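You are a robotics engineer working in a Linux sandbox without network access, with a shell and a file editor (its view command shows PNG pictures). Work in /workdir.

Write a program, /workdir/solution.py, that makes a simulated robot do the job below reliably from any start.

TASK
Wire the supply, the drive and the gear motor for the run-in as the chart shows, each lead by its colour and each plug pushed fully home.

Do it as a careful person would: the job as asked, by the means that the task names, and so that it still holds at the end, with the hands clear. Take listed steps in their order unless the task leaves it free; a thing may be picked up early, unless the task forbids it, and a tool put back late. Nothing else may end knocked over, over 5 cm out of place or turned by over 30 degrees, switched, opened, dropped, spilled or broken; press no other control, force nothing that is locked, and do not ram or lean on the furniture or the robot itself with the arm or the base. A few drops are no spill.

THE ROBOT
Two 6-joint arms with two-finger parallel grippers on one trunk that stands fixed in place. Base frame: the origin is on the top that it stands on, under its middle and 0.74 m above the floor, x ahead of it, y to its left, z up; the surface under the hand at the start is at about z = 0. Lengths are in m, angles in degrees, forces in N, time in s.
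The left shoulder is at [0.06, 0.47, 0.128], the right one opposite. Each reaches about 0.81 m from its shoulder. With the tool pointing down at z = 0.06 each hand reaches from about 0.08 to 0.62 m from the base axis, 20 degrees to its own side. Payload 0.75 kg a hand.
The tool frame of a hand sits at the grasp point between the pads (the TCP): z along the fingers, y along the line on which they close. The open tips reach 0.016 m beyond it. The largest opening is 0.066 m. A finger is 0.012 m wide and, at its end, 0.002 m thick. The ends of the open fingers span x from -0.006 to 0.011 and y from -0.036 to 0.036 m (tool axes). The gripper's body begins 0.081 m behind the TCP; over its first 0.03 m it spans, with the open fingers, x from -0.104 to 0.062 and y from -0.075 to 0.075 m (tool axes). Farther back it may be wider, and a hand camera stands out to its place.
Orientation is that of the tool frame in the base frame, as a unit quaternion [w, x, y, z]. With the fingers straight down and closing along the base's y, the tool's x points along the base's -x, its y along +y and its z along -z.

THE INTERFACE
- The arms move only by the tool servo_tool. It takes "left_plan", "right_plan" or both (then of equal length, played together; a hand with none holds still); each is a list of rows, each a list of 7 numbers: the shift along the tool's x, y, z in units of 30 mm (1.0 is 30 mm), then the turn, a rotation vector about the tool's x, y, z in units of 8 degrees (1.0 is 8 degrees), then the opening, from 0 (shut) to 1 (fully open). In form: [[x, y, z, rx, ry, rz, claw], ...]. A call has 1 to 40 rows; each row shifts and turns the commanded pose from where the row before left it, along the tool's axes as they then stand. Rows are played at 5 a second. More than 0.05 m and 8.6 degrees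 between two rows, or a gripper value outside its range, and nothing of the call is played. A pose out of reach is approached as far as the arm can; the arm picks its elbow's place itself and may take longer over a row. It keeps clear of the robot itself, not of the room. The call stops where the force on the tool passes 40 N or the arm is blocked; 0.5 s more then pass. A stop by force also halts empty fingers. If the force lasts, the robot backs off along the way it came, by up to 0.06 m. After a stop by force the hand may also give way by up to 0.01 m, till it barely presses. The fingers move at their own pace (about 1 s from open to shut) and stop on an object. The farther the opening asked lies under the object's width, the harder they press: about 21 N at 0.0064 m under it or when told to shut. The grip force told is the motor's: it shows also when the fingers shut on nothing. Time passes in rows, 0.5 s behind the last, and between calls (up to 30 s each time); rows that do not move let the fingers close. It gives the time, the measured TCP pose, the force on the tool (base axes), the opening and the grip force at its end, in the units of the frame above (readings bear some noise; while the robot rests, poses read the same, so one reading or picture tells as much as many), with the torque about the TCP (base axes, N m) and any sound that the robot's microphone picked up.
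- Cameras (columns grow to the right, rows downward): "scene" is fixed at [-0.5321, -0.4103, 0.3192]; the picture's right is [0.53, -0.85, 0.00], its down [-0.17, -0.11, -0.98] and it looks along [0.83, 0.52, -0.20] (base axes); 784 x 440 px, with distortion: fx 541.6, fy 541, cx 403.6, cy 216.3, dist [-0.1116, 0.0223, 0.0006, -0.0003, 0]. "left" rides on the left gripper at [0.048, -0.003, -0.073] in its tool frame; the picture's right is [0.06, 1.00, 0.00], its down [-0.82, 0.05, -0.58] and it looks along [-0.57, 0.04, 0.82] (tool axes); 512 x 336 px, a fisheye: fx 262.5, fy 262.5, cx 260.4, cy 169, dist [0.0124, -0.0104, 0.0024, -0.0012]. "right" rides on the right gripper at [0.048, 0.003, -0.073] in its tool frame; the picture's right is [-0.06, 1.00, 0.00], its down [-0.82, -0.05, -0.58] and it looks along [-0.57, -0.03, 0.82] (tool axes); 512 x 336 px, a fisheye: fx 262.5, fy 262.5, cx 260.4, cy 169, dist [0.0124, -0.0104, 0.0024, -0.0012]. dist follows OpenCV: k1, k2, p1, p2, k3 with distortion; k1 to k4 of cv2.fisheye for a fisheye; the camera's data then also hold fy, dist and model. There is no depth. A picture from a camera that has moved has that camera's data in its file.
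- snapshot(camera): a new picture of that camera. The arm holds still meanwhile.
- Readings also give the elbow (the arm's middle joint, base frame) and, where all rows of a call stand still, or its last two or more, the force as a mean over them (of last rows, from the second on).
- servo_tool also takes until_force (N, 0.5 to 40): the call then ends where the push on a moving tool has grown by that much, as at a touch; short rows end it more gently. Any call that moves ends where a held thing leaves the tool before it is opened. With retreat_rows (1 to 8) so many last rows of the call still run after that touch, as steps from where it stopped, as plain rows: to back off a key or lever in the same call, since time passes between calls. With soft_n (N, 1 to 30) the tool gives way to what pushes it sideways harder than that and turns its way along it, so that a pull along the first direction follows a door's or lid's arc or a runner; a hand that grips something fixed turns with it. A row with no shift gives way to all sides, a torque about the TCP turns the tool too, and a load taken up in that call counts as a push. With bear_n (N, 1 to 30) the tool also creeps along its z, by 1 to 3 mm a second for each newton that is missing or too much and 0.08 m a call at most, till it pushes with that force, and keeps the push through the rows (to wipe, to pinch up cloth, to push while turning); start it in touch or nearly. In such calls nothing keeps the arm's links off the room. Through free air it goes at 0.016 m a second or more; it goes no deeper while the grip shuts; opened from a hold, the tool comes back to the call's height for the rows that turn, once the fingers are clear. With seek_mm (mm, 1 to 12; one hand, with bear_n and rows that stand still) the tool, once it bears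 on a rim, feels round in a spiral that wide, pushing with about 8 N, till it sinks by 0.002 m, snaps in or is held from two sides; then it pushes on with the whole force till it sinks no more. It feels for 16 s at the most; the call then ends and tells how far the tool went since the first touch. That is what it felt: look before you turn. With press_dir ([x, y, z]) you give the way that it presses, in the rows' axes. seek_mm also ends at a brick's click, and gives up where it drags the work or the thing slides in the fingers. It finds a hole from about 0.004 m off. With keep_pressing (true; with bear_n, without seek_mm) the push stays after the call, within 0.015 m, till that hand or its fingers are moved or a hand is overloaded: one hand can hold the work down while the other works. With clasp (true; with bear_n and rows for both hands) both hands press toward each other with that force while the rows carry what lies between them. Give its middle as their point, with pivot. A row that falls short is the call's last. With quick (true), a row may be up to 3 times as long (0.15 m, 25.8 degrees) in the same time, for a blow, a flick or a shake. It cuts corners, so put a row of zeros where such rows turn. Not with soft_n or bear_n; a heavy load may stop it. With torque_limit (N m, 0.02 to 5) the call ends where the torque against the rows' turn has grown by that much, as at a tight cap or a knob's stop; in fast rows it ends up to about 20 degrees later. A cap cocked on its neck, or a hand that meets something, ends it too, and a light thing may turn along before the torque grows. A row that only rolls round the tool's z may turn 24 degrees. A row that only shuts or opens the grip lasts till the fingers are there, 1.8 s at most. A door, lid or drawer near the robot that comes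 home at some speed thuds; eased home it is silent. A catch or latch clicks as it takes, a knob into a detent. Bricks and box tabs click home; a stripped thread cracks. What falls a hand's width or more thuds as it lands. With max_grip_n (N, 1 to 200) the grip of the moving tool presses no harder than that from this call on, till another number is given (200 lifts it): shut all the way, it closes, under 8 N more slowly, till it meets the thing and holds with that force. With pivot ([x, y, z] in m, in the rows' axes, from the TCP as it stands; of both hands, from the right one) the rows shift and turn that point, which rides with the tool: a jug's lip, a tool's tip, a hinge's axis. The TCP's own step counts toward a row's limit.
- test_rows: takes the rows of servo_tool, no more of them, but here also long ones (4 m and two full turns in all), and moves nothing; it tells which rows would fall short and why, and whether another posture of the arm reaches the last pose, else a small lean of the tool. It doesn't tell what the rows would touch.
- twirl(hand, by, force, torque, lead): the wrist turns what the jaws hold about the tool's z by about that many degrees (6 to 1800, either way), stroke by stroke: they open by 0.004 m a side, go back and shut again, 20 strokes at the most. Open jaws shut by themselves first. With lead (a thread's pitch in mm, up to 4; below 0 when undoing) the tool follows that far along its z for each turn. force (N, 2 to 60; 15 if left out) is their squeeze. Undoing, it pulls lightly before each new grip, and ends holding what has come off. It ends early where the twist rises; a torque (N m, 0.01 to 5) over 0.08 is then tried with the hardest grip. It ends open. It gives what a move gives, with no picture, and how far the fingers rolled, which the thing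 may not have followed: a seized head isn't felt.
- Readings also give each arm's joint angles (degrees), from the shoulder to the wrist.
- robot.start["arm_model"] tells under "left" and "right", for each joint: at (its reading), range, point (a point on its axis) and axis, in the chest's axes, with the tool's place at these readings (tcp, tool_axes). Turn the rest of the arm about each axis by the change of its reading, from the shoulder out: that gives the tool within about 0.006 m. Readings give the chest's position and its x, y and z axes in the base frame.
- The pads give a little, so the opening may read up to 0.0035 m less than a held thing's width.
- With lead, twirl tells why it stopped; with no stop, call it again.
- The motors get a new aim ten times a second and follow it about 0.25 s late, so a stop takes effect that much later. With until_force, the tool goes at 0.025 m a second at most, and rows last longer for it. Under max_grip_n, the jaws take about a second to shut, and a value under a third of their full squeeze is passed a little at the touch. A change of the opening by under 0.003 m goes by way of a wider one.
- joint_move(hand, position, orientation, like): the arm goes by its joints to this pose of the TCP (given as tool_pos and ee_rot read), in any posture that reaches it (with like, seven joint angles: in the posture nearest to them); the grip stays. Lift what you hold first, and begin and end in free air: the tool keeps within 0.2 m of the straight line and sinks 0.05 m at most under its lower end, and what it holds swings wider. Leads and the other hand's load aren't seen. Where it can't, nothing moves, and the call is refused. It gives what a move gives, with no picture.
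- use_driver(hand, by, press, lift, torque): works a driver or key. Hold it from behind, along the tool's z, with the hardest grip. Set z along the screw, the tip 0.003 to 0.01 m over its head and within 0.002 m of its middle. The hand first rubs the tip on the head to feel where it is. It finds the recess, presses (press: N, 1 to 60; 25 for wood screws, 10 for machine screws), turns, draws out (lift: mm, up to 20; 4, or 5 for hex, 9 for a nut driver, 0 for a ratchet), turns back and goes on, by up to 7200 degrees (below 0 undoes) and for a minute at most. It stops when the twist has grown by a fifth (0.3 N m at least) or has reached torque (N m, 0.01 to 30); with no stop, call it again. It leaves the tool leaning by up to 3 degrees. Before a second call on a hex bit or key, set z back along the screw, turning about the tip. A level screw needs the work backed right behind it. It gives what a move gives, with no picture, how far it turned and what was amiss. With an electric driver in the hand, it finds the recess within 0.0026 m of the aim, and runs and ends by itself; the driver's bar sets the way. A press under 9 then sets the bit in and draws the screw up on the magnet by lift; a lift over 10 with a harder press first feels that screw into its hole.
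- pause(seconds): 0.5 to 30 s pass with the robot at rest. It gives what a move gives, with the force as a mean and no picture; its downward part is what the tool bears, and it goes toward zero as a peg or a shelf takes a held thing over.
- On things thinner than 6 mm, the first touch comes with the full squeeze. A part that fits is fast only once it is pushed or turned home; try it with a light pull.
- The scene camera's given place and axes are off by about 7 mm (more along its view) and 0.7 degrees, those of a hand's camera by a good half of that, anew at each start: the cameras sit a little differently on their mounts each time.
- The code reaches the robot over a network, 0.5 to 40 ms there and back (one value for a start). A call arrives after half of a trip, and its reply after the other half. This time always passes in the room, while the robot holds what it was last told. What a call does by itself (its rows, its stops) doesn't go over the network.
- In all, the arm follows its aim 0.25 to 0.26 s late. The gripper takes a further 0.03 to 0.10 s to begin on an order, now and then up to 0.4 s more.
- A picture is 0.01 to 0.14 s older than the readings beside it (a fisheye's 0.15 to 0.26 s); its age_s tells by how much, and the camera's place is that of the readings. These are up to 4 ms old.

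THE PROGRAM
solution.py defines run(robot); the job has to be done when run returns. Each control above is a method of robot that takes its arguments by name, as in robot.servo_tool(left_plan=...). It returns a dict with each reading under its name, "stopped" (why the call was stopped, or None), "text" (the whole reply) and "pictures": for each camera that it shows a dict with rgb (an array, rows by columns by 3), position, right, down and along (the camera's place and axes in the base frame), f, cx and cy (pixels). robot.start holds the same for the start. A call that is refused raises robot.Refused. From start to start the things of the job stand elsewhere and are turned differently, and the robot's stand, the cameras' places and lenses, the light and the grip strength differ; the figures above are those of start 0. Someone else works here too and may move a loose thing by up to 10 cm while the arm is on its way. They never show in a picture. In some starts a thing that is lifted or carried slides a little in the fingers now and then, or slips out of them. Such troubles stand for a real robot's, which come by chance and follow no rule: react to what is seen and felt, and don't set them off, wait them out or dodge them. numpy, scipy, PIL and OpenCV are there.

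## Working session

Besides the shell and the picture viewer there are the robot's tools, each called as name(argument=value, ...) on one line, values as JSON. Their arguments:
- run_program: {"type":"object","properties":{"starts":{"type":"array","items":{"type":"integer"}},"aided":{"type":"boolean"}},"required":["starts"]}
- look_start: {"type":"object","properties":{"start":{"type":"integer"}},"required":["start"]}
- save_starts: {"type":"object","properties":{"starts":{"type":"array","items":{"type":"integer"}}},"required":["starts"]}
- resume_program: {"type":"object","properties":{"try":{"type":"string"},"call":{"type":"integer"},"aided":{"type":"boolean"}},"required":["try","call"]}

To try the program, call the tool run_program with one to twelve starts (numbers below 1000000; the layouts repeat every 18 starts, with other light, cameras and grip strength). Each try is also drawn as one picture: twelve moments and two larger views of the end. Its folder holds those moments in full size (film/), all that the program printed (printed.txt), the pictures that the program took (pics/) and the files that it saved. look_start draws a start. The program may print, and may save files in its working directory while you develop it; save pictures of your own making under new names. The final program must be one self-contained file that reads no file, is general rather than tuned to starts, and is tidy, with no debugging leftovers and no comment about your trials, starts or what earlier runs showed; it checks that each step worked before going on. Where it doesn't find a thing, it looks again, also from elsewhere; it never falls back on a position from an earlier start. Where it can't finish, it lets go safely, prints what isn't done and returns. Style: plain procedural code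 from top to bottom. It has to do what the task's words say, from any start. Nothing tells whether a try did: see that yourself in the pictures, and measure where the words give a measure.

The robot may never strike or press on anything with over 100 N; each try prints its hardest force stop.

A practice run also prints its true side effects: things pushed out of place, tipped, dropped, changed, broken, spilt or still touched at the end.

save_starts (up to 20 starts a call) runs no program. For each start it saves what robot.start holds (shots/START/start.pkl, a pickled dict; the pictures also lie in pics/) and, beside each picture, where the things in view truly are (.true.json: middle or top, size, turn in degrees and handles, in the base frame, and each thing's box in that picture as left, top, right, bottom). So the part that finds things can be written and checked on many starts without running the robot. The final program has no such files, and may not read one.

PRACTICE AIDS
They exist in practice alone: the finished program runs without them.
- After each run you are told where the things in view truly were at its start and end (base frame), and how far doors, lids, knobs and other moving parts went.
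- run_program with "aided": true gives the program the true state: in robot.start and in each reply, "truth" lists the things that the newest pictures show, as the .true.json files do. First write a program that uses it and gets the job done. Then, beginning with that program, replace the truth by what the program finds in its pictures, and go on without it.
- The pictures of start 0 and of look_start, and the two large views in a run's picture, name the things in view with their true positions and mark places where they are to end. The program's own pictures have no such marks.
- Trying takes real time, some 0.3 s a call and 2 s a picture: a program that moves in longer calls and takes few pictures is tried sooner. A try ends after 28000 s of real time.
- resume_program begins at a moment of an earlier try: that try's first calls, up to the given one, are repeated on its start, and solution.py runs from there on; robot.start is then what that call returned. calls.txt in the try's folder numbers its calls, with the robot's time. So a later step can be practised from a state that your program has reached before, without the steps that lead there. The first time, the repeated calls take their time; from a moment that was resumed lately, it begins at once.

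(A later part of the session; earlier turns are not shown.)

```bash
cd /workdir; ls; ls src dev runs; wc -l src/*.py dev/*.py
```

```text
dev
pics
runs
shots
solution.py
src
start0
v
dev:
an6.py
an7.py
ba0.py
ba1.pkl
ba1.py
ba2.py
ba3.py
base.py
build.sh
cal_0.pkl
cal_009_start0.pkl
cal_009_start3.pkl
cal_009_start5.pkl
cal_1.pkl
cal_2.pkl
cam.py
discs0.py
e1.py
e2.py
e3.py
e4.py
e5.py
e6.py
edge.py
fake.py
hook.py
job5_0.pkl
job5_1.pkl
job5_2.pkl
joint.py
joint2.py
kin.py
lib.py
lin.pkl
mont.py
t_bench.py
t_cal.py
t_plug.py
t_z.py
wire.py
x1.py
x2.py

runs:
002_start11
003_start0
004_start0
005_start0
005_start1
005_start2
006_start0
007_start0
008_start0
008_start3
009_start0
009_start3
009_start5
010_start0

src:
a_base.py
b_bench.py
c_move.py
d_calib.py
e_plug.py
f_route.py
g_start.py
  210 src/a_base.py
   59 src/b_bench.py
  113 src/c_move.py
  175 src/d_calib.py
   85 src/e_plug.py
  152 src/f_route.py
   50 src/g_start.py
   20 dev/an6.py
   24 dev/an7.py
   18 dev/ba0.py
   59 dev/ba1.py
   21 dev/ba2.py
   36 dev/ba3.py
   42 dev/base.py
   19 dev/cam.py
   38 dev/discs0.py
   25 dev/e1.py
   30 dev/e2.py
   26 dev/e3.py
   19 dev/e4.py
   13 dev/e5.py
   15 dev/e6.py
   19 dev/edge.py
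   20 dev/fake.py
   49 dev/hook.py
   54 dev/joint.py
   21 dev/joint2.py
   28 dev/kin.py
   40 dev/lib.py
   13 dev/mont.py
    9 dev/t_bench.py
   36 dev/t_cal.py
   64 dev/t_plug.py
   20 dev/t_z.py
   17 dev/wire.py
   10 dev/x1.py
   18 dev/x2.py
 1667 total
```

```bash
cd /workdir; cat src/a_base.py src/b_bench.py src/c_move.py
```

```text
"""Wire the supply, the drive and the gear motor with the four coloured leads.

Lengths are in metres and angles in degrees.  The bench frame has its origin on the bench under the middle of the
drive's face, x into the faces, y to the left along them and z up.  A pose is a pair (position, rotation matrix).
"""
import itertools

import cv2
import numpy as np
from scipy import ndimage
from scipy.spatial.transform import Rotation

HANDS = ("left", "right")
SIDE = {"left": 1.0, "right": -1.0}
COLOURS = ("red", "black", "orange", "green")

# The three faces stand in one plane; each socket is a coloured disc at this place along it.
SOCKETS = {
    "24 V": ("red", 0.299), "12 V": ("red", 0.249), "0 V": ("black", 0.199),
    "+": ("red", 0.081), "-": ("black", 0.029), "MOTOR": ("orange", -0.027), "ENCODER": ("green", -0.083),
    "motor POWER": ("orange", -0.211), "motor ENCODER": ("green", -0.269),
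}
SOCKET_HEIGHT = 0.05
DISC_RADIUS = 0.0135

# The arm: shoulder, elbow offset, link lengths and joint ranges.
SHOULDER = np.array([0.06, 0.47, 0.1283])
ELBOW = np.array([0.05956, 0.0, 0.3])
FOREARM = 0.3
HAND_LENGTH = 0.2
JOINT_LOW = np.array([-172.0, -100.0, 8.0, -120.0, 12.0, -172.5])
JOINT_HIGH = np.array([172.0, 67.0, 174.0, 120.0, 122.0, 172.5])
FULL_OPENING = 0.066
TIP_REACH = 0.016


# ---------------------------------------------------------------- geometry

def unit(v):
    v = np.asarray(v, float)
    return v / (np.linalg.norm(v, axis=-1, keepdims=True) + 1e-12)


def wrap(angle):
    return (angle + 180.0) % 360.0 - 180.0


def ramp(value, zero, one):
    return np.clip((value - zero) / (one - zero), 0.0, 1.0)


def rot_x(angle):
    c, s = np.cos(np.radians(angle)), np.sin(np.radians(angle))
    return np.array([[1, 0, 0], [0, c, -s], [0, s, c]])


def rot_y(angle):
    c, s = np.cos(np.radians(angle)), np.sin(np.radians(angle))
    return np.array([[c, 0, s], [0, 1, 0], [-s, 0, c]])


def rot_z(angle):
    c, s = np.cos(np.radians(angle)), np.sin(np.radians(angle))
    return np.array([[c, -s, 0], [s, c, 0], [0, 0, 1]])


def turn(vector):
    return cv2.Rodrigues(np.radians(np.asarray(vector, float)))[0]


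def turn_of(matrix):
    return Rotation.from_matrix(matrix).as_rotvec(degrees=True)


def compose(outer, inner):
    return outer[0] + outer[1] @ inner[0], outer[1] @ inner[1]


def invert(pose):
    return -pose[1].T @ pose[0], pose[1].T


def apply(pose, points):
    return np.asarray(points, float) @ pose[1].T + pose[0]


def tool_axes(heading, pitch=0.0, roll=0.0):
    """Fingers down with the camera looking toward the heading; pitch leans the fingertips that way."""
    return rot_z(heading) @ rot_y(-pitch) @ rot_x(roll) @ rot_y(180)


def tool_angles(axes):
    heading, pitch, roll = Rotation.from_matrix(axes @ rot_y(180)).as_euler("ZYX", degrees=True)
    return np.array([heading, -pitch, roll])


def least_squares(residual, start, centre, spread, rounds=4):
    """Robust Gauss-Newton fit of residuals (in standard deviations) with a normal prior on the parameters."""
    x = np.array(start, float)
    for done in range(rounds):
        error = residual(x)
        slope = np.array([(residual(x + step) - error) / 1e-3 for step in np.diag(spread) * 1e-3]).T
        scale = max(2.0, 2.0 * np.median(abs(error))) if len(error) else 1.0
        weighted = slope / (1.0 + (error / scale) ** 2)[:, None] if done else slope
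        x -= spread * np.linalg.solve(weighted.T @ slope + np.eye(len(x)), weighted.T @ error + (x - centre) / spread)
    return x


# ---------------------------------------------------------------- kinematics

def shoulder(hand):
    return SHOULDER * [1, SIDE[hand], 1]


def arm_chain(hand, q):
    """Elbow, wrist and tool pose at these joint angles."""
    upper = rot_z(-SIDE[hand] * q[0]) @ rot_y(q[1])
    fore = upper @ rot_y(q[2] - 90)
    axes = fore @ rot_x(-SIDE[hand] * q[3]) @ rot_y(q[4]) @ rot_x(-SIDE[hand] * q[5]) @ rot_y(90)
    elbow = shoulder(hand) + upper @ ELBOW
    wrist = elbow + FOREARM * fore[:, 0]
    return elbow, wrist, (wrist + HAND_LENGTH * axes[:, 2], axes)


def forward(hand, q):
    return arm_chain(hand, q)[2]


def inverse(hand, pose):
    """Joint angles (elbow up) for a tool pose, or None beyond the arm's length."""
    to_wrist = pose[0] - HAND_LENGTH * pose[1][:, 2] - shoulder(hand)
    out, span, upper = np.hypot(*to_wrist[:2]), np.linalg.norm(to_wrist), np.linalg.norm(ELBOW)
    if not 0.05 < span < upper + FOREARM - 1e-4:
        return None
    swing = np.degrees(np.arctan2(to_wrist[1], to_wrist[0]))
    rise = np.arctan2(to_wrist[2], out) + np.arccos((upper ** 2 + span ** 2 - FOREARM ** 2) / (2 * upper * span))
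    lean = 90 - np.degrees(rise + np.arctan2(ELBOW[0], ELBOW[2]))
    droop = np.degrees(np.arctan2(upper * np.sin(rise) - to_wrist[2], out - upper * np.cos(rise)))
    m = (rot_z(swing) @ rot_y(droop)).T @ pose[1] @ rot_y(-90)
    twist, bend, roll = np.degrees([np.arctan2(m[1, 0], -m[2, 0]), np.arccos(np.clip(m[0, 0], -1, 1)),
                                    np.arctan2(m[0, 1], m[0, 2])])
    return np.array([-SIDE[hand] * swing, lean, droop - lean + 90, -SIDE[hand] * twist, bend, -SIDE[hand] * roll])


def jacobian(hand, q):
    """Shift (m) and turn (degrees) of the tool for a degree of each joint."""
    p, axes = forward(hand, q)
    moved = [forward(hand, q + step) for step in np.eye(6) * 1e-3]
    return np.array([np.r_[a - p, turn_of(b @ axes.T)] for a, b in moved]).T / 1e-3


# ---------------------------------------------------------------- pictures

def given_camera(picture):
    u, _, vt = np.linalg.svd(np.array([picture["right"], picture["down"], picture["along"]]).T)
    return np.array(picture["position"], float), u @ vt


def lens(picture, slope):
    """Distance from the picture's middle, in focal lengths, of a ray this many radians off the axis."""
    k = picture["dist"]
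    if picture["model"] == "fisheye":
        return slope * np.polyval([k[3], k[2], k[1], k[0], 1.0], slope ** 2)
    r = np.tan(np.minimum(slope, 1.0))
    return r * np.polyval([k[4], k[1], k[0], 1.0], r ** 2)


def project(picture, points):
    """Pixels of points given in the camera's frame."""
    across = np.hypot(points[..., 0], points[..., 1]) + 1e-12
    scale = lens(picture, np.arctan2(across, points[..., 2])) / across
    return points[..., :2] * scale[..., None] * [picture["f"], picture["fy"]] + [picture["cx"], picture["cy"]]


def rays(picture, pixels):
    flat = (np.asarray(pixels, float) - [picture["cx"], picture["cy"]]) / [picture["f"], picture["fy"]]
    slopes = np.linspace(0, 1.5 if picture["model"] == "fisheye" else 1.0, 600)
    slope = np.interp(np.linalg.norm(flat, axis=-1), lens(picture, slopes), slopes)[..., None]
    return np.concatenate([unit(flat) * np.sin(slope), np.cos(slope)], axis=-1)


def on_level(picture, camera, pixels, height):
    ray = rays(picture, pixels) @ camera[1].T
    return camera[0] + ray * ((height - camera[0][2]) / np.minimum(ray[..., 2:], -1e-3))


def sample(image, pixels):
    if image.ndim == 3:
        return np.stack([sample(image[..., k], pixels) for k in range(image.shape[2])], axis=-1)
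    return ndimage.map_coordinates(image, [pixels[..., 1], pixels[..., 0]], output=float, order=1, mode="nearest")


def inside(picture, pixels, margin):
    rows, columns = picture["rgb"].shape[:2]
    return np.all((pixels >= margin) & (pixels <= [columns - 1 - margin, rows - 1 - margin]), axis=-1)


def likeness(rgb, colour):
    """How much (0 to 1) each colour value looks like the named colour."""
    r, g, b = np.moveaxis(np.asarray(rgb, np.float32), -1, 0)
    hue = (g - b) / (np.maximum(r - np.minimum(g, b), 0) + 5)
    if colour == "red":
        return ramp((r - np.maximum(g, b)) / (r + 10), 0.2, 0.42) * ramp(hue, 0.24, 0.14)
    if colour == "orange":
        return ramp((r - b) / (r + 10), 0.3, 0.5) * ramp(hue, 0.15, 0.25) * ramp(hue, 0.62, 0.52)
    if colour == "green":
        return ramp((g - r) / (g + 10), 0.22, 0.38) * ramp((g - b) / (g + 10), 0.04, 0.18)
    if colour == "blue":
        return ramp((b - r) / (b + 10), 0.17, 0.3) * ramp((b - g) / (b + 10), 0.0, 0.1)
    return ramp(np.maximum(np.maximum(r, g), b), 70, 40)


# ---------------------------------------------------------------- finding the sockets

def socket_place(name):
    return np.array([0.0, SOCKETS[name][1], SOCKET_HEIGHT])


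def bench_pose(place):
    return np.array([place[0], place[1], 0.0]), rot_z(place[2])


def blobs(picture, colour):
    """Middles of the small compact patches of a colour."""
    mask = ndimage.binary_fill_holes(likeness(picture["rgb"], colour) > 0.4).astype(np.uint8)
    _, _, stats, middles = cv2.connectedComponentsWithStats(mask)
    size, longest = stats[:, cv2.CC_STAT_AREA], stats[:, 2:4].max(axis=1)
    return middles[(size >= 6) & (longest < 60) & (size > 0.15 * longest ** 2)]


def find_bench(picture):
    """Rough (x, y, turn) of the row of sockets from one picture, or None."""
    camera = given_camera(picture)
    names = [name for name in SOCKETS if SOCKETS[name][0] != "black"]
    places = np.array([socket_place(name) for name in names])
    pixels = {colour: blobs(picture, colour) for colour in ("red", "orange", "green")}
    seen = []
    for k, name in enumerate(names):
        for pixel in pixels[SOCKETS[name][0]]:
            spot = on_level(picture, camera, pixel, SOCKET_HEIGHT)
            if np.hypot(*spot[:2]) < 0.9:
                seen.append((k, pixel, spot))
    best = (3.0, None)
    for (i, _, a), (j, _, b) in itertools.combinations(seen, 2):
        apart = places[i, 1] - places[j, 1]
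        if apart < 0.1 or abs(np.linalg.norm(a - b) / apart - 1) > 0.15:
            continue
        along = (a - b) / apart
        expected = project(picture, apply(invert(camera), a + np.outer(places[:, 1] - places[i, 1], along)))
        matches = {}
        for k, pixel, _ in seen:
            miss = np.linalg.norm(pixel - expected[k]) / picture["f"] * np.linalg.norm(a - camera[0])
            if miss < matches.get(k, (0.009,))[0]:
                matches[k] = (miss, pixel)
        score = sum(1 - 0.5 * miss / 0.009 for miss, _ in matches.values())
        place = np.r_[(a - places[i, 1] * along)[:2], np.degrees(np.arctan2(-along[0], along[1]))]
        if score > best[0] and apply(invert(bench_pose(place)), camera[0])[0] < -0.03:
            best = (score, place, matches)
    if best[1] is None:
        return None
    _, place, matches = best

    def residual(x):
        view = camera[0] + x[3:6], turn(x[6:]) @ camera[1]
        expected = project(picture, apply(compose(invert(view), bench_pose(x)), places[list(matches)]))
        return (expected - [pixel for _, pixel in matches.values()]).ravel()

    start = np.r_[place, np.zeros(6)]
    return least_squares(residual, start, start, np.r_[0.1, 0.1, 10, [0.005] * 3, [0.7] * 3])[:3]


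# ---------------------------------------------------------------- moving the arms

def take_reading(job, reply):
    """Keep the joint angles (sharpened by the finer reading of the tool's place) and the grip of both arms."""
    for hand in HANDS:
        q = np.delete(np.array(reply[hand + "_joint angles"], float), 2)
        slope = jacobian(hand, q)[:3]
        miss = reply[hand + "_tool_pos"] - forward(hand, q)[0]
        job[hand]["q"] = q + slope.T @ np.linalg.solve(slope @ slope.T + 0.003 ** 2 * np.eye(3), miss)
        job[hand]["opening"] = reply[hand + "_opening"]
        job[hand]["force"] = np.array(reply.get(hand + "_mean force", reply[hand + "_wrist_force"]), float)


def footing(hand, bench, errors):
    """The pose that takes places worked out from an arm's joints into the bench frame."""
    tilt = turn([errors[15], errors[16], 0.0])
    return compose(invert(bench_pose(bench)), (shoulder(hand) - tilt @ shoulder(hand) + errors[12:15], tilt))


def tool(job, hand, q=None):
    """The true pose of the tool in the bench frame."""
    arm = job[hand]
    return compose(arm["footing"], forward(hand, (arm["q"] if q is None else q) + arm["errors"][:6]))


def joints_for(job, hand, pose):
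    """The joint readings at which the tool truly has this pose, or None where the arm cannot."""
    q = inverse(hand, compose(invert(job[hand]["footing"]), pose))
    if q is None:
        return None
    q = q - job[hand]["errors"][:6]
    return q if np.all(q > JOINT_LOW) and np.all(q < JOINT_HIGH) else None


def friction_lag(hand, q):
    """How far each joint's command must lead it to move it downward (row 0) or upward (row 1)."""
    out = np.hypot(*(arm_chain(hand, q)[1] - shoulder(hand))[:2])
    return np.array([[-0.1, -0.05 - 5.3 * out, -0.6, -0.25, -0.25, -0.1],
                     [0.12, 0.55 - 1.9 * out, 0.15, 0.05, 0.1, 0.2]])


def send(job, hand, aims, opening=None, rest=1):
    """Play commanded joint angles as rows and wait; True if the arm was not stopped."""
    arm = job[hand]
    arm["claw"] = arm["claw"] if opening is None else float(np.clip(opening / FULL_OPENING, 0, 1))
    rows, last = [], forward(hand, arm["aim"])
    for aim in aims:
        goal = forward(hand, aim)
        spin = turn_of(last[1].T @ goal[1])
        parts = int(max(np.linalg.norm(goal[0] - last[0]) / 0.045, np.linalg.norm(spin) / 8.2)) + 1
        for part in range(parts):
            axes = last[1] @ turn(spin * part / parts)
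            rows.append([*(axes.T @ (goal[0] - last[0]) / parts / 0.03), *(spin / parts / 8), arm["claw"]])
        last, arm["aim"] = goal, aim
    rows += [[0.0] * 6 + [arm["claw"]]] * rest
    for first in range(0, len(rows), 40):
        reply = job["robot"].servo_tool(**{hand + "_plan": np.array(rows[first:first + 40]).tolist()})
        take_reading(job, reply)
        if reply["stopped"] or any("out of reach" in key for key in reply):
            arm["aim"] = arm["q"].copy()
            arm["unsure"] = not (reply["stopped"] and "now the measured one" in reply["stopped"])
            return False
    return True


def follow(job, hand, path, opening=None, rest=1, learn=0.6):
    """Lead the joints through these angles, each command ahead by the joint's friction, and learn that friction."""
    arm = job[hand]
    aims, last, lag, way = [], arm["q"], arm["aim"] - arm["q"], np.full(6, -1)
    for q in path:
        way = np.where(q - last > 0.02, 1, np.where(q - last < -0.02, 0, way))
        lag = np.where(way < 0, lag, (friction_lag(hand, q) + arm["lag"])[way, np.arange(6)])
        aims.append(q + lag)
        last = q
    free = send(job, hand, aims, opening, rest)
    if free:
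        for joint in np.flatnonzero(way >= 0):
            arm["lag"][way[joint], joint] += learn * np.clip(last[joint] - arm["q"][joint], -0.5, 0.5)
        arm["lag"] = np.clip(arm["lag"], -1.2, 1.2)
    return free


def straight_path(job, hand, start, goal, step=0.02):
    """Joint angles along the straight line between two sets of joint angles, or None where it leaves the reach."""
    ends = []
    for q in (start, goal):
        place, axes = tool(job, hand, q)
        angles = tool_angles(axes)
        wound = SIDE[hand] * (q[5] - q[0]) - job["bench"][2]
        angles[0] = wound + wrap(angles[0] - wound)
        ends.append(np.r_[place, angles])
    change = ends[1] - ends[0]
    count = int(max(np.linalg.norm(change[:3]) / step, np.linalg.norm(change[3:]) / 7.0)) + 1
    path = []
    for k in range(1, count):
        between = ends[0] + change * k / count
        path.append(joints_for(job, hand, (between[:3], tool_axes(*between[3:]))))
    return None if any(q is None for q in path) else path + [goal]


def nudge_for(job, hand, pose, point):
    """The joint step that brings a point of the tool to its place in this pose; the angles count for less."""
    arm = job[hand]
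    now = tool(job, hand)
    to_bench = arm["footing"][1]
    slope = jacobian(hand, arm["q"] + arm["errors"][:6])
    spin = to_bench @ slope[3:]
    shift = to_bench @ slope[:3] + np.cross(np.radians(spin.T), now[1] @ point).T
    miss = np.r_[(apply(pose, point) - apply(now, point)) / 0.0003, turn_of(pose[1] @ now[1].T) / 0.6]
    slope = np.vstack([shift / 0.0003, spin / 0.6])
    return np.linalg.solve(slope.T @ slope + 0.05 * np.eye(6), slope.T @ miss)
```

```bash
cd /workdir; cat src/d_calib.py src/e_plug.py
```

```text
# ---------------------------------------------------------------- calibration on the sockets

def camera_in_tool(arm, errors=None):
    errors = arm["errors"] if errors is None else errors
    return arm["mount"][0] + errors[6:9], arm["mount"][1] @ turn(errors[9:12])


def camera_of(job, view, bench=None, errors=None):
    """The true pose in the bench frame of the camera that took a view."""
    arm = job[view["hand"]]
    errors = arm["errors"] if errors is None else errors
    foot = arm["footing"] if bench is None else footing(view["hand"], bench, errors)
    return compose(foot, compose(forward(view["hand"], view["q"] + errors[:6]), camera_in_tool(arm, errors)))


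def look(job, hand):
    view = dict(job["robot"].snapshot(camera=hand)["pictures"][hand])
    view.update(hand=hand, q=job[hand]["q"].copy(), opening=job[hand]["opening"])
    view["image"] = np.asarray(view["rgb"], np.float32)
    view["open"] = finger_distance(job, view)
    return view


def finger_outlines(opening, corners=None):
    """The outlines of both fingers as their camera sees them, in the tool's frame."""
    outline = FINGER_OUTLINE[:corners] + [0, opening / 2, 0]
    points = np.concatenate([np.linspace(a, b, 4, endpoint=False) + (b - a) / 8 for a, b in zip(outline, outline[1:])])
    return np.array([points, points * [1, -1, 1]])


def finger_distance(job, view):
    """For each pixel, how far it lies from the fingers and the dark corners of the picture."""
    arm = job[view["hand"]]
    rows, columns = np.indices(view["rgb"].shape[:2])
    clear = (np.hypot(columns - view["cx"], rows - view["cy"]) < 1.11 * view["f"]).astype(np.uint8)
    for outline in project(view, apply(invert(camera_in_tool(arm)), finger_outlines(view["opening"]))):
        cv2.fillPoly(clear, [np.round(outline).astype(np.int32)], 0)
    return cv2.distanceTransform(clear, cv2.DIST_L2, 3) - (0 if arm["fingers"] else 14)


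def finger_edges(job, views):
    """Points on the outline of the open fingers, from the brightest value of each pixel in these views."""
    view = dict(views[-1], image=np.max([view["image"] for view in views], axis=0))
    points = finger_outlines(view["opening"], 4)
    pixels = project(view, apply(invert(camera_in_tool(job[view["hand"]])), points))
    normals = unit(np.gradient(pixels, axis=1)[..., ::-1] * [1, -1]) * [[[1]], [[-1]]]
    edges = []
    for finger, outline, outward in zip(points, pixels, normals):
        shifts = np.stack(np.meshgrid(*[np.arange(-30, 31.0)] * 2), axis=-1).reshape(-1, 1, 2)
        bright = ramp(view["image"].max(axis=-1), 45, 80)
        step = (sample(bright, outline + shifts + 3 * outward) - sample(bright, outline + shifts - 3 * outward)).sum(axis=1)
        found, rating = find_edges(view, outline + shifts[np.argmax(step)], outward, 5,
                                   lambda inner, outer: ramp(outer.max(axis=-1) / (inner.max(axis=-1) + 1), 1.3, 1.6))
        edges.append((finger[rating > 0.5], found[rating > 0.5], outward[rating > 0.5]))
    return [view] + [np.concatenate(pair) for pair in zip(*edges)]


def find_edges(view, pixels, normals, reach, is_edge):
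    """Along each outward normal, the sub-pixel place of the nearest step from a thing to its surroundings.

    is_edge(inner, outer) rates the colours on both sides of a step from 0 to 1.  Gives the places and their ratings.
    """
    steps = np.arange(-reach - 3, reach + 3.01, 0.5)
    profile = sample(view["image"], pixels[:, None] + normals[:, None] * steps[:, None])
    inner, outer = (profile[:, 1:-11] + profile[:, :-12]) / 2, (profile[:, 11:-1] + profile[:, 12:]) / 2
    rating = is_edge(inner, outer)
    sharpness = np.linalg.norm(profile[:, 8:-4] - profile[:, 4:-8], axis=-1)
    best = np.argmax(rating * sharpness * (1 - 0.4 * abs(steps[6:-6]) / reach), axis=1)
    each = np.arange(len(pixels))
    inner, outer = inner[each, best], outer[each, best]
    window = profile[each[:, None], best[:, None] + np.arange(2, 11)]
    across = outer - inner
    weights = across + 2.0 * (across @ [0.3, 0.59, 0.11])[:, None] * [0.9, 1.77, 0.33]
    share = ((window - inner[:, None]) * weights[:, None]).sum(-1) / ((across * weights).sum(-1)[:, None] + 1e-6)
    places = pixels + normals * (steps[6:-6][best] + 2.25 - 0.5 * np.clip(share, -0.2, 1.2).sum(axis=1))[:, None]
    return places, rating[each, best] * ramp(np.linalg.norm(across, axis=-1), 8, 20) * inside(view, places, 4)


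def disc_rim(name, count=32, radius=DISC_RADIUS):
    angles = np.arange(count) * 2 * np.pi / count
    return socket_place(name) + radius * np.c_[0 * angles, np.cos(angles), np.sin(angles)]


def outline_normals(outline):
    along = np.roll(outline, -1, axis=0) - np.roll(outline, 1, axis=0)
    normals = unit(along[:, ::-1] * [1, -1])
    return normals * np.sign((normals * (outline - outline.mean(axis=0))).sum())


def face_likeness(rgb):
    top, low = rgb.max(axis=-1), rgb.min(axis=-1)
    return ramp((top - low) / (top + 10), 0.42, 0.3) * ramp(rgb[..., 1], 26, 40)


def disc_edges(view, camera, search):
    """Points of the discs' rims, their pixels and normals; search is how many pixels the camera may be off."""
    to_camera, rims = invert(camera), {}
    for name in SOCKETS:
        sight = camera[0] - socket_place(name)
        outline = project(view, apply(to_camera, disc_rim(name)))
        if -unit(sight)[0] > 0.22 and np.linalg.norm(sight) < 0.42 and inside(view, outline.mean(axis=0), 0):
            rims[name] = outline
    scores = {}
    for name, outline in rims.items():
        middle = outline.mean(axis=0)
        shifts = np.stack(np.meshgrid(*[np.arange(-search, search + 1.0)] * 2), axis=-1)[..., None, :]
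        like = likeness(view["image"], SOCKETS[name][0]) * (view["open"] > 1)
        inner = sample(like, middle + 0.72 * (outline[::2] - middle) + shifts)
        outer = sample(face_likeness(view["image"]) * (1 - like), middle + 1.3 * (outline[::2] - middle) + shifts)
        scores[name] = (inner * outer).mean(axis=-1)
    found = []
    if scores:
        together = sum(ndimage.maximum_filter(score, 1 + search // 3) ** 2 for score in scores.values())
        near = together > together.max() - 1e-6
        near = ndimage.binary_dilation(near, np.ones((3, 3)), iterations=1 + search // 5)
    for name, score in scores.items():
        score = ndimage.gaussian_filter(score, 1.0) * near
        row, column = np.unravel_index(np.argmax(score), score.shape)
        if score[row, column] < (0.5 if search > 8 else 0.2):
            continue
        colour, normals = SOCKETS[name][0], outline_normals(rims[name])
        pixels, rating = find_edges(
            view, rims[name] + [column - search, row - search], normals, 3,
            lambda inner, outer: likeness(inner, colour) * face_likeness(outer) * ramp(outer[..., 1] / (inner.min(axis=-1) + 4), 1.4, 2))
        good = (rating > 0.5) & (sample(view["open"], pixels) > 4)
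        if good.sum() >= 9:
            found.append((name, disc_rim(name)[good], pixels[good], normals[good]))
    return found


def edge_misses(view, to_camera, points, pixels, normals):
    return ((project(view, apply(to_camera, points)) - pixels) * normals).sum(axis=-1)


def disc_misses(view, camera, discs):
    points, pixels, normals = (np.concatenate([disc[k] for disc in discs]) for k in (1, 2, 3))
    return edge_misses(view, invert(camera), points, pixels, normals)


def calibrate(job):
    """Fit the bench's place, the joints' zero errors and the cameras' mounts to all views of the discs."""
    views = [view for view in job["views"] if view["discs"]]
    spread = np.r_[0.015, 0.015, 1.0, np.tile(np.r_[0.8, 0.8, 0.8, 2.0, 2.0, 3.0, [0.004] * 3, [0.3] * 3, [0.002] * 3, 0.5, 0.5], 2)]
    whiteners = []

    def misses(x, view, wobble=0.0):
        errors = x[3:].reshape(2, -1)[HANDS.index(view["hand"])]
        return disc_misses(view, camera_of(job, dict(view, q=view["q"] + wobble), x[:3], errors), view["discs"])

    def residual(x):
        parts = [whitener @ misses(x, view) for whitener, view in zip(whiteners, views)]
        for hand, errors in zip(HANDS, x[3:].reshape(2, -1)):
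            if job[hand]["fingers"]:
                view, *edges = job[hand]["fingers"]
                parts.append(edge_misses(view, invert(camera_in_tool(job[hand], errors)), *edges) / 0.7)
        return np.concatenate(parts + [np.zeros(0)])

    x = np.r_[job["bench"], job["left"]["errors"], job["right"]["errors"]]
    for view in views:
        slope = np.array([misses(x, view, step) - misses(x, view) for step in np.eye(6) * JOINT_WOBBLE])
        sizes, ways = np.linalg.eigh(slope.T @ slope + EDGE_NOISE ** 2 * np.eye(slope.shape[1]))
        whiteners.append((ways / np.sqrt(sizes)) @ ways.T)
    x = least_squares(residual, x, np.r_[job["rough bench"], np.zeros(34)], spread, rounds=5)
    job["bench"] = x[:3]
    for hand, errors in zip(HANDS, x[3:].reshape(2, -1)):
        job[hand].update(errors=errors, footing=footing(hand, x[:3], errors))


JOINT_WOBBLE = 0.05
EDGE_NOISE = 0.4
FINGER_OUTLINE = np.array([[-0.0197, 0.0051, -0.035], [-0.0018, 0.0, 0.0152], [0.0085, 0.0, 0.0162], [0.0186, 0.023, -0.035],
                           [0.0252, 0.0254, -0.0435], [0.0274, 0.027, -0.054], [0.0178, 0.0275, -0.059], [0.0174, 0.028, -0.085],
                           [-0.037, 0.01, -0.085], [-0.0197, 0.0051, -0.035]])


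# ---------------------------------------------------------------- measuring a plug

def plug_parts(colour):
    """Surface points of a plug's body and strain relief; x runs toward the pin from the front of the body."""
    length, half_width, half_height, bevel, thick, thin = PLUG_SHAPES[colour]
    angles = (np.arange(32) + 0.5) * 2 * np.pi / 32
    ring = np.c_[0 * angles, np.cos(angles), np.sin(angles)]
    corner = bevel if colour == "green" else half_height
    core = np.sign(ring) * [0, half_width - corner, half_height - corner]
    stations = [(0, bevel), (0.3 * bevel, 0.3 * bevel), (bevel, 0), (length / 2, 0)]
    body = [core + ring * (corner - inset) - [x, 0, 0] for back, inset in stations for x in (back, length - back)]
    relief = [ring * thick - [length, 0, 0], ring * thin - [length + RELIEF_LENGTH, 0, 0]]
    return np.concatenate(body), np.concatenate(relief)


def plug_outline(view, colour, seen):
    """Points on the outline of a plug at this pose in the camera's frame, with their pixels and outward normals."""
    parts = plug_parts(colour)
    hulls = []
    for part in parts:
        corners = project(view, apply(seen, part)).astype(np.float32)
        order = cv2.convexHull(corners, returnPoints=False).ravel()
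        hulls.append((part[np.r_[order, order[0]]], corners[np.r_[order, order[0]]]))
    outline = []
    for (points, corners), (_, other) in zip(hulls, hulls[::-1]):
        run = np.r_[0, np.cumsum(np.linalg.norm(np.diff(corners, axis=0), axis=1))]
        marks = np.arange(0, run[-1], max(2.0, run[-1] / 80))
        points = np.stack([np.interp(marks, run, column) for column in points.T], axis=-1)
        pixels = project(view, apply(seen, points))
        free = np.array([cv2.pointPolygonTest(other, tuple(pixel.tolist()), True) < -2.5 for pixel in pixels])
        free &= points[:, 0] > 0.001 - PLUG_SHAPES[colour][0] - RELIEF_LENGTH
        outline.append((points[free], pixels[free], outline_normals(pixels)[free]))
    return [np.concatenate(pair) for pair in zip(*outline)]


def dark_likeness(rgb):
    """Black plastic: dark, and not the blue of the bench in shadow."""
    r, g, b = np.moveaxis(np.asarray(rgb, np.float32), -1, 0)
    spread = (np.maximum(np.maximum(r, g), b) - np.minimum(np.minimum(r, g), b)) / (np.maximum(r, b) + 12)
    return ramp(g, 95, 70) * ramp(spread, 0.3, 0.18)


def lead_likeness(rgb, colour):
    return dark_likeness(rgb) if colour == "black" else likeness(rgb, colour)


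def plug_edges(view, colour, seen, reach):
    def is_edge(inner, outer):
        if colour == "black":
            return lead_likeness(inner, colour) * ramp(outer.max(axis=-1) - inner.max(axis=-1), 8, 20)
        return lead_likeness(inner, colour) * (1 - lead_likeness(outer, colour))

    points, pixels, normals = plug_outline(view, colour, seen)
    pixels, rating = find_edges(view, pixels, normals, reach, is_edge)
    good = rating > 0.4
    return points[good], pixels[good], normals[good], len(good)


def shifted(pose, x):
    """A plug's pose, shifted along and turned about its own axes at the middle of its body."""
    middle = np.array([-0.014, 0.0, 0.0])
    return compose(pose, (x[:3] + middle - turn(x[3:]) @ middle, turn(x[3:])))


def fit_plug(view, colour, camera, pose, spread, reaches=(7, 4, 3)):
    """Fit a plug's outline, starting at a pose known within the spread; also gives the share of the outline found."""
    x, to_camera, share = np.zeros(6), invert(camera), 0.0
    for reach in reaches:
        points, pixels, normals, count = plug_edges(view, colour, compose(to_camera, shifted(pose, x)), reach)
        if len(points) < 10:
            return pose, 0.0

        def residual(x):
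            return edge_misses(view, compose(to_camera, shifted(pose, x)), points, pixels, normals) / EDGE_NOISE

        x = least_squares(residual, x, np.zeros(6), np.array(spread), rounds=3)
        share = np.sum(abs(residual(x)) < 3) / count
    return shifted(pose, x), share


RELIEF_LENGTH = 0.012
PLUG_SHAPES = {"red": (0.028, 0.0075, 0.0075, 0.0012, 0.0042, 0.003), "black": (0.028, 0.0075, 0.0075, 0.0012, 0.0042, 0.003),
               "orange": (0.028, 0.0075, 0.0075, 0.0012, 0.0042, 0.003), "green": (0.028, 0.008, 0.006, 0.0012, 0.0042, 0.003)}
```

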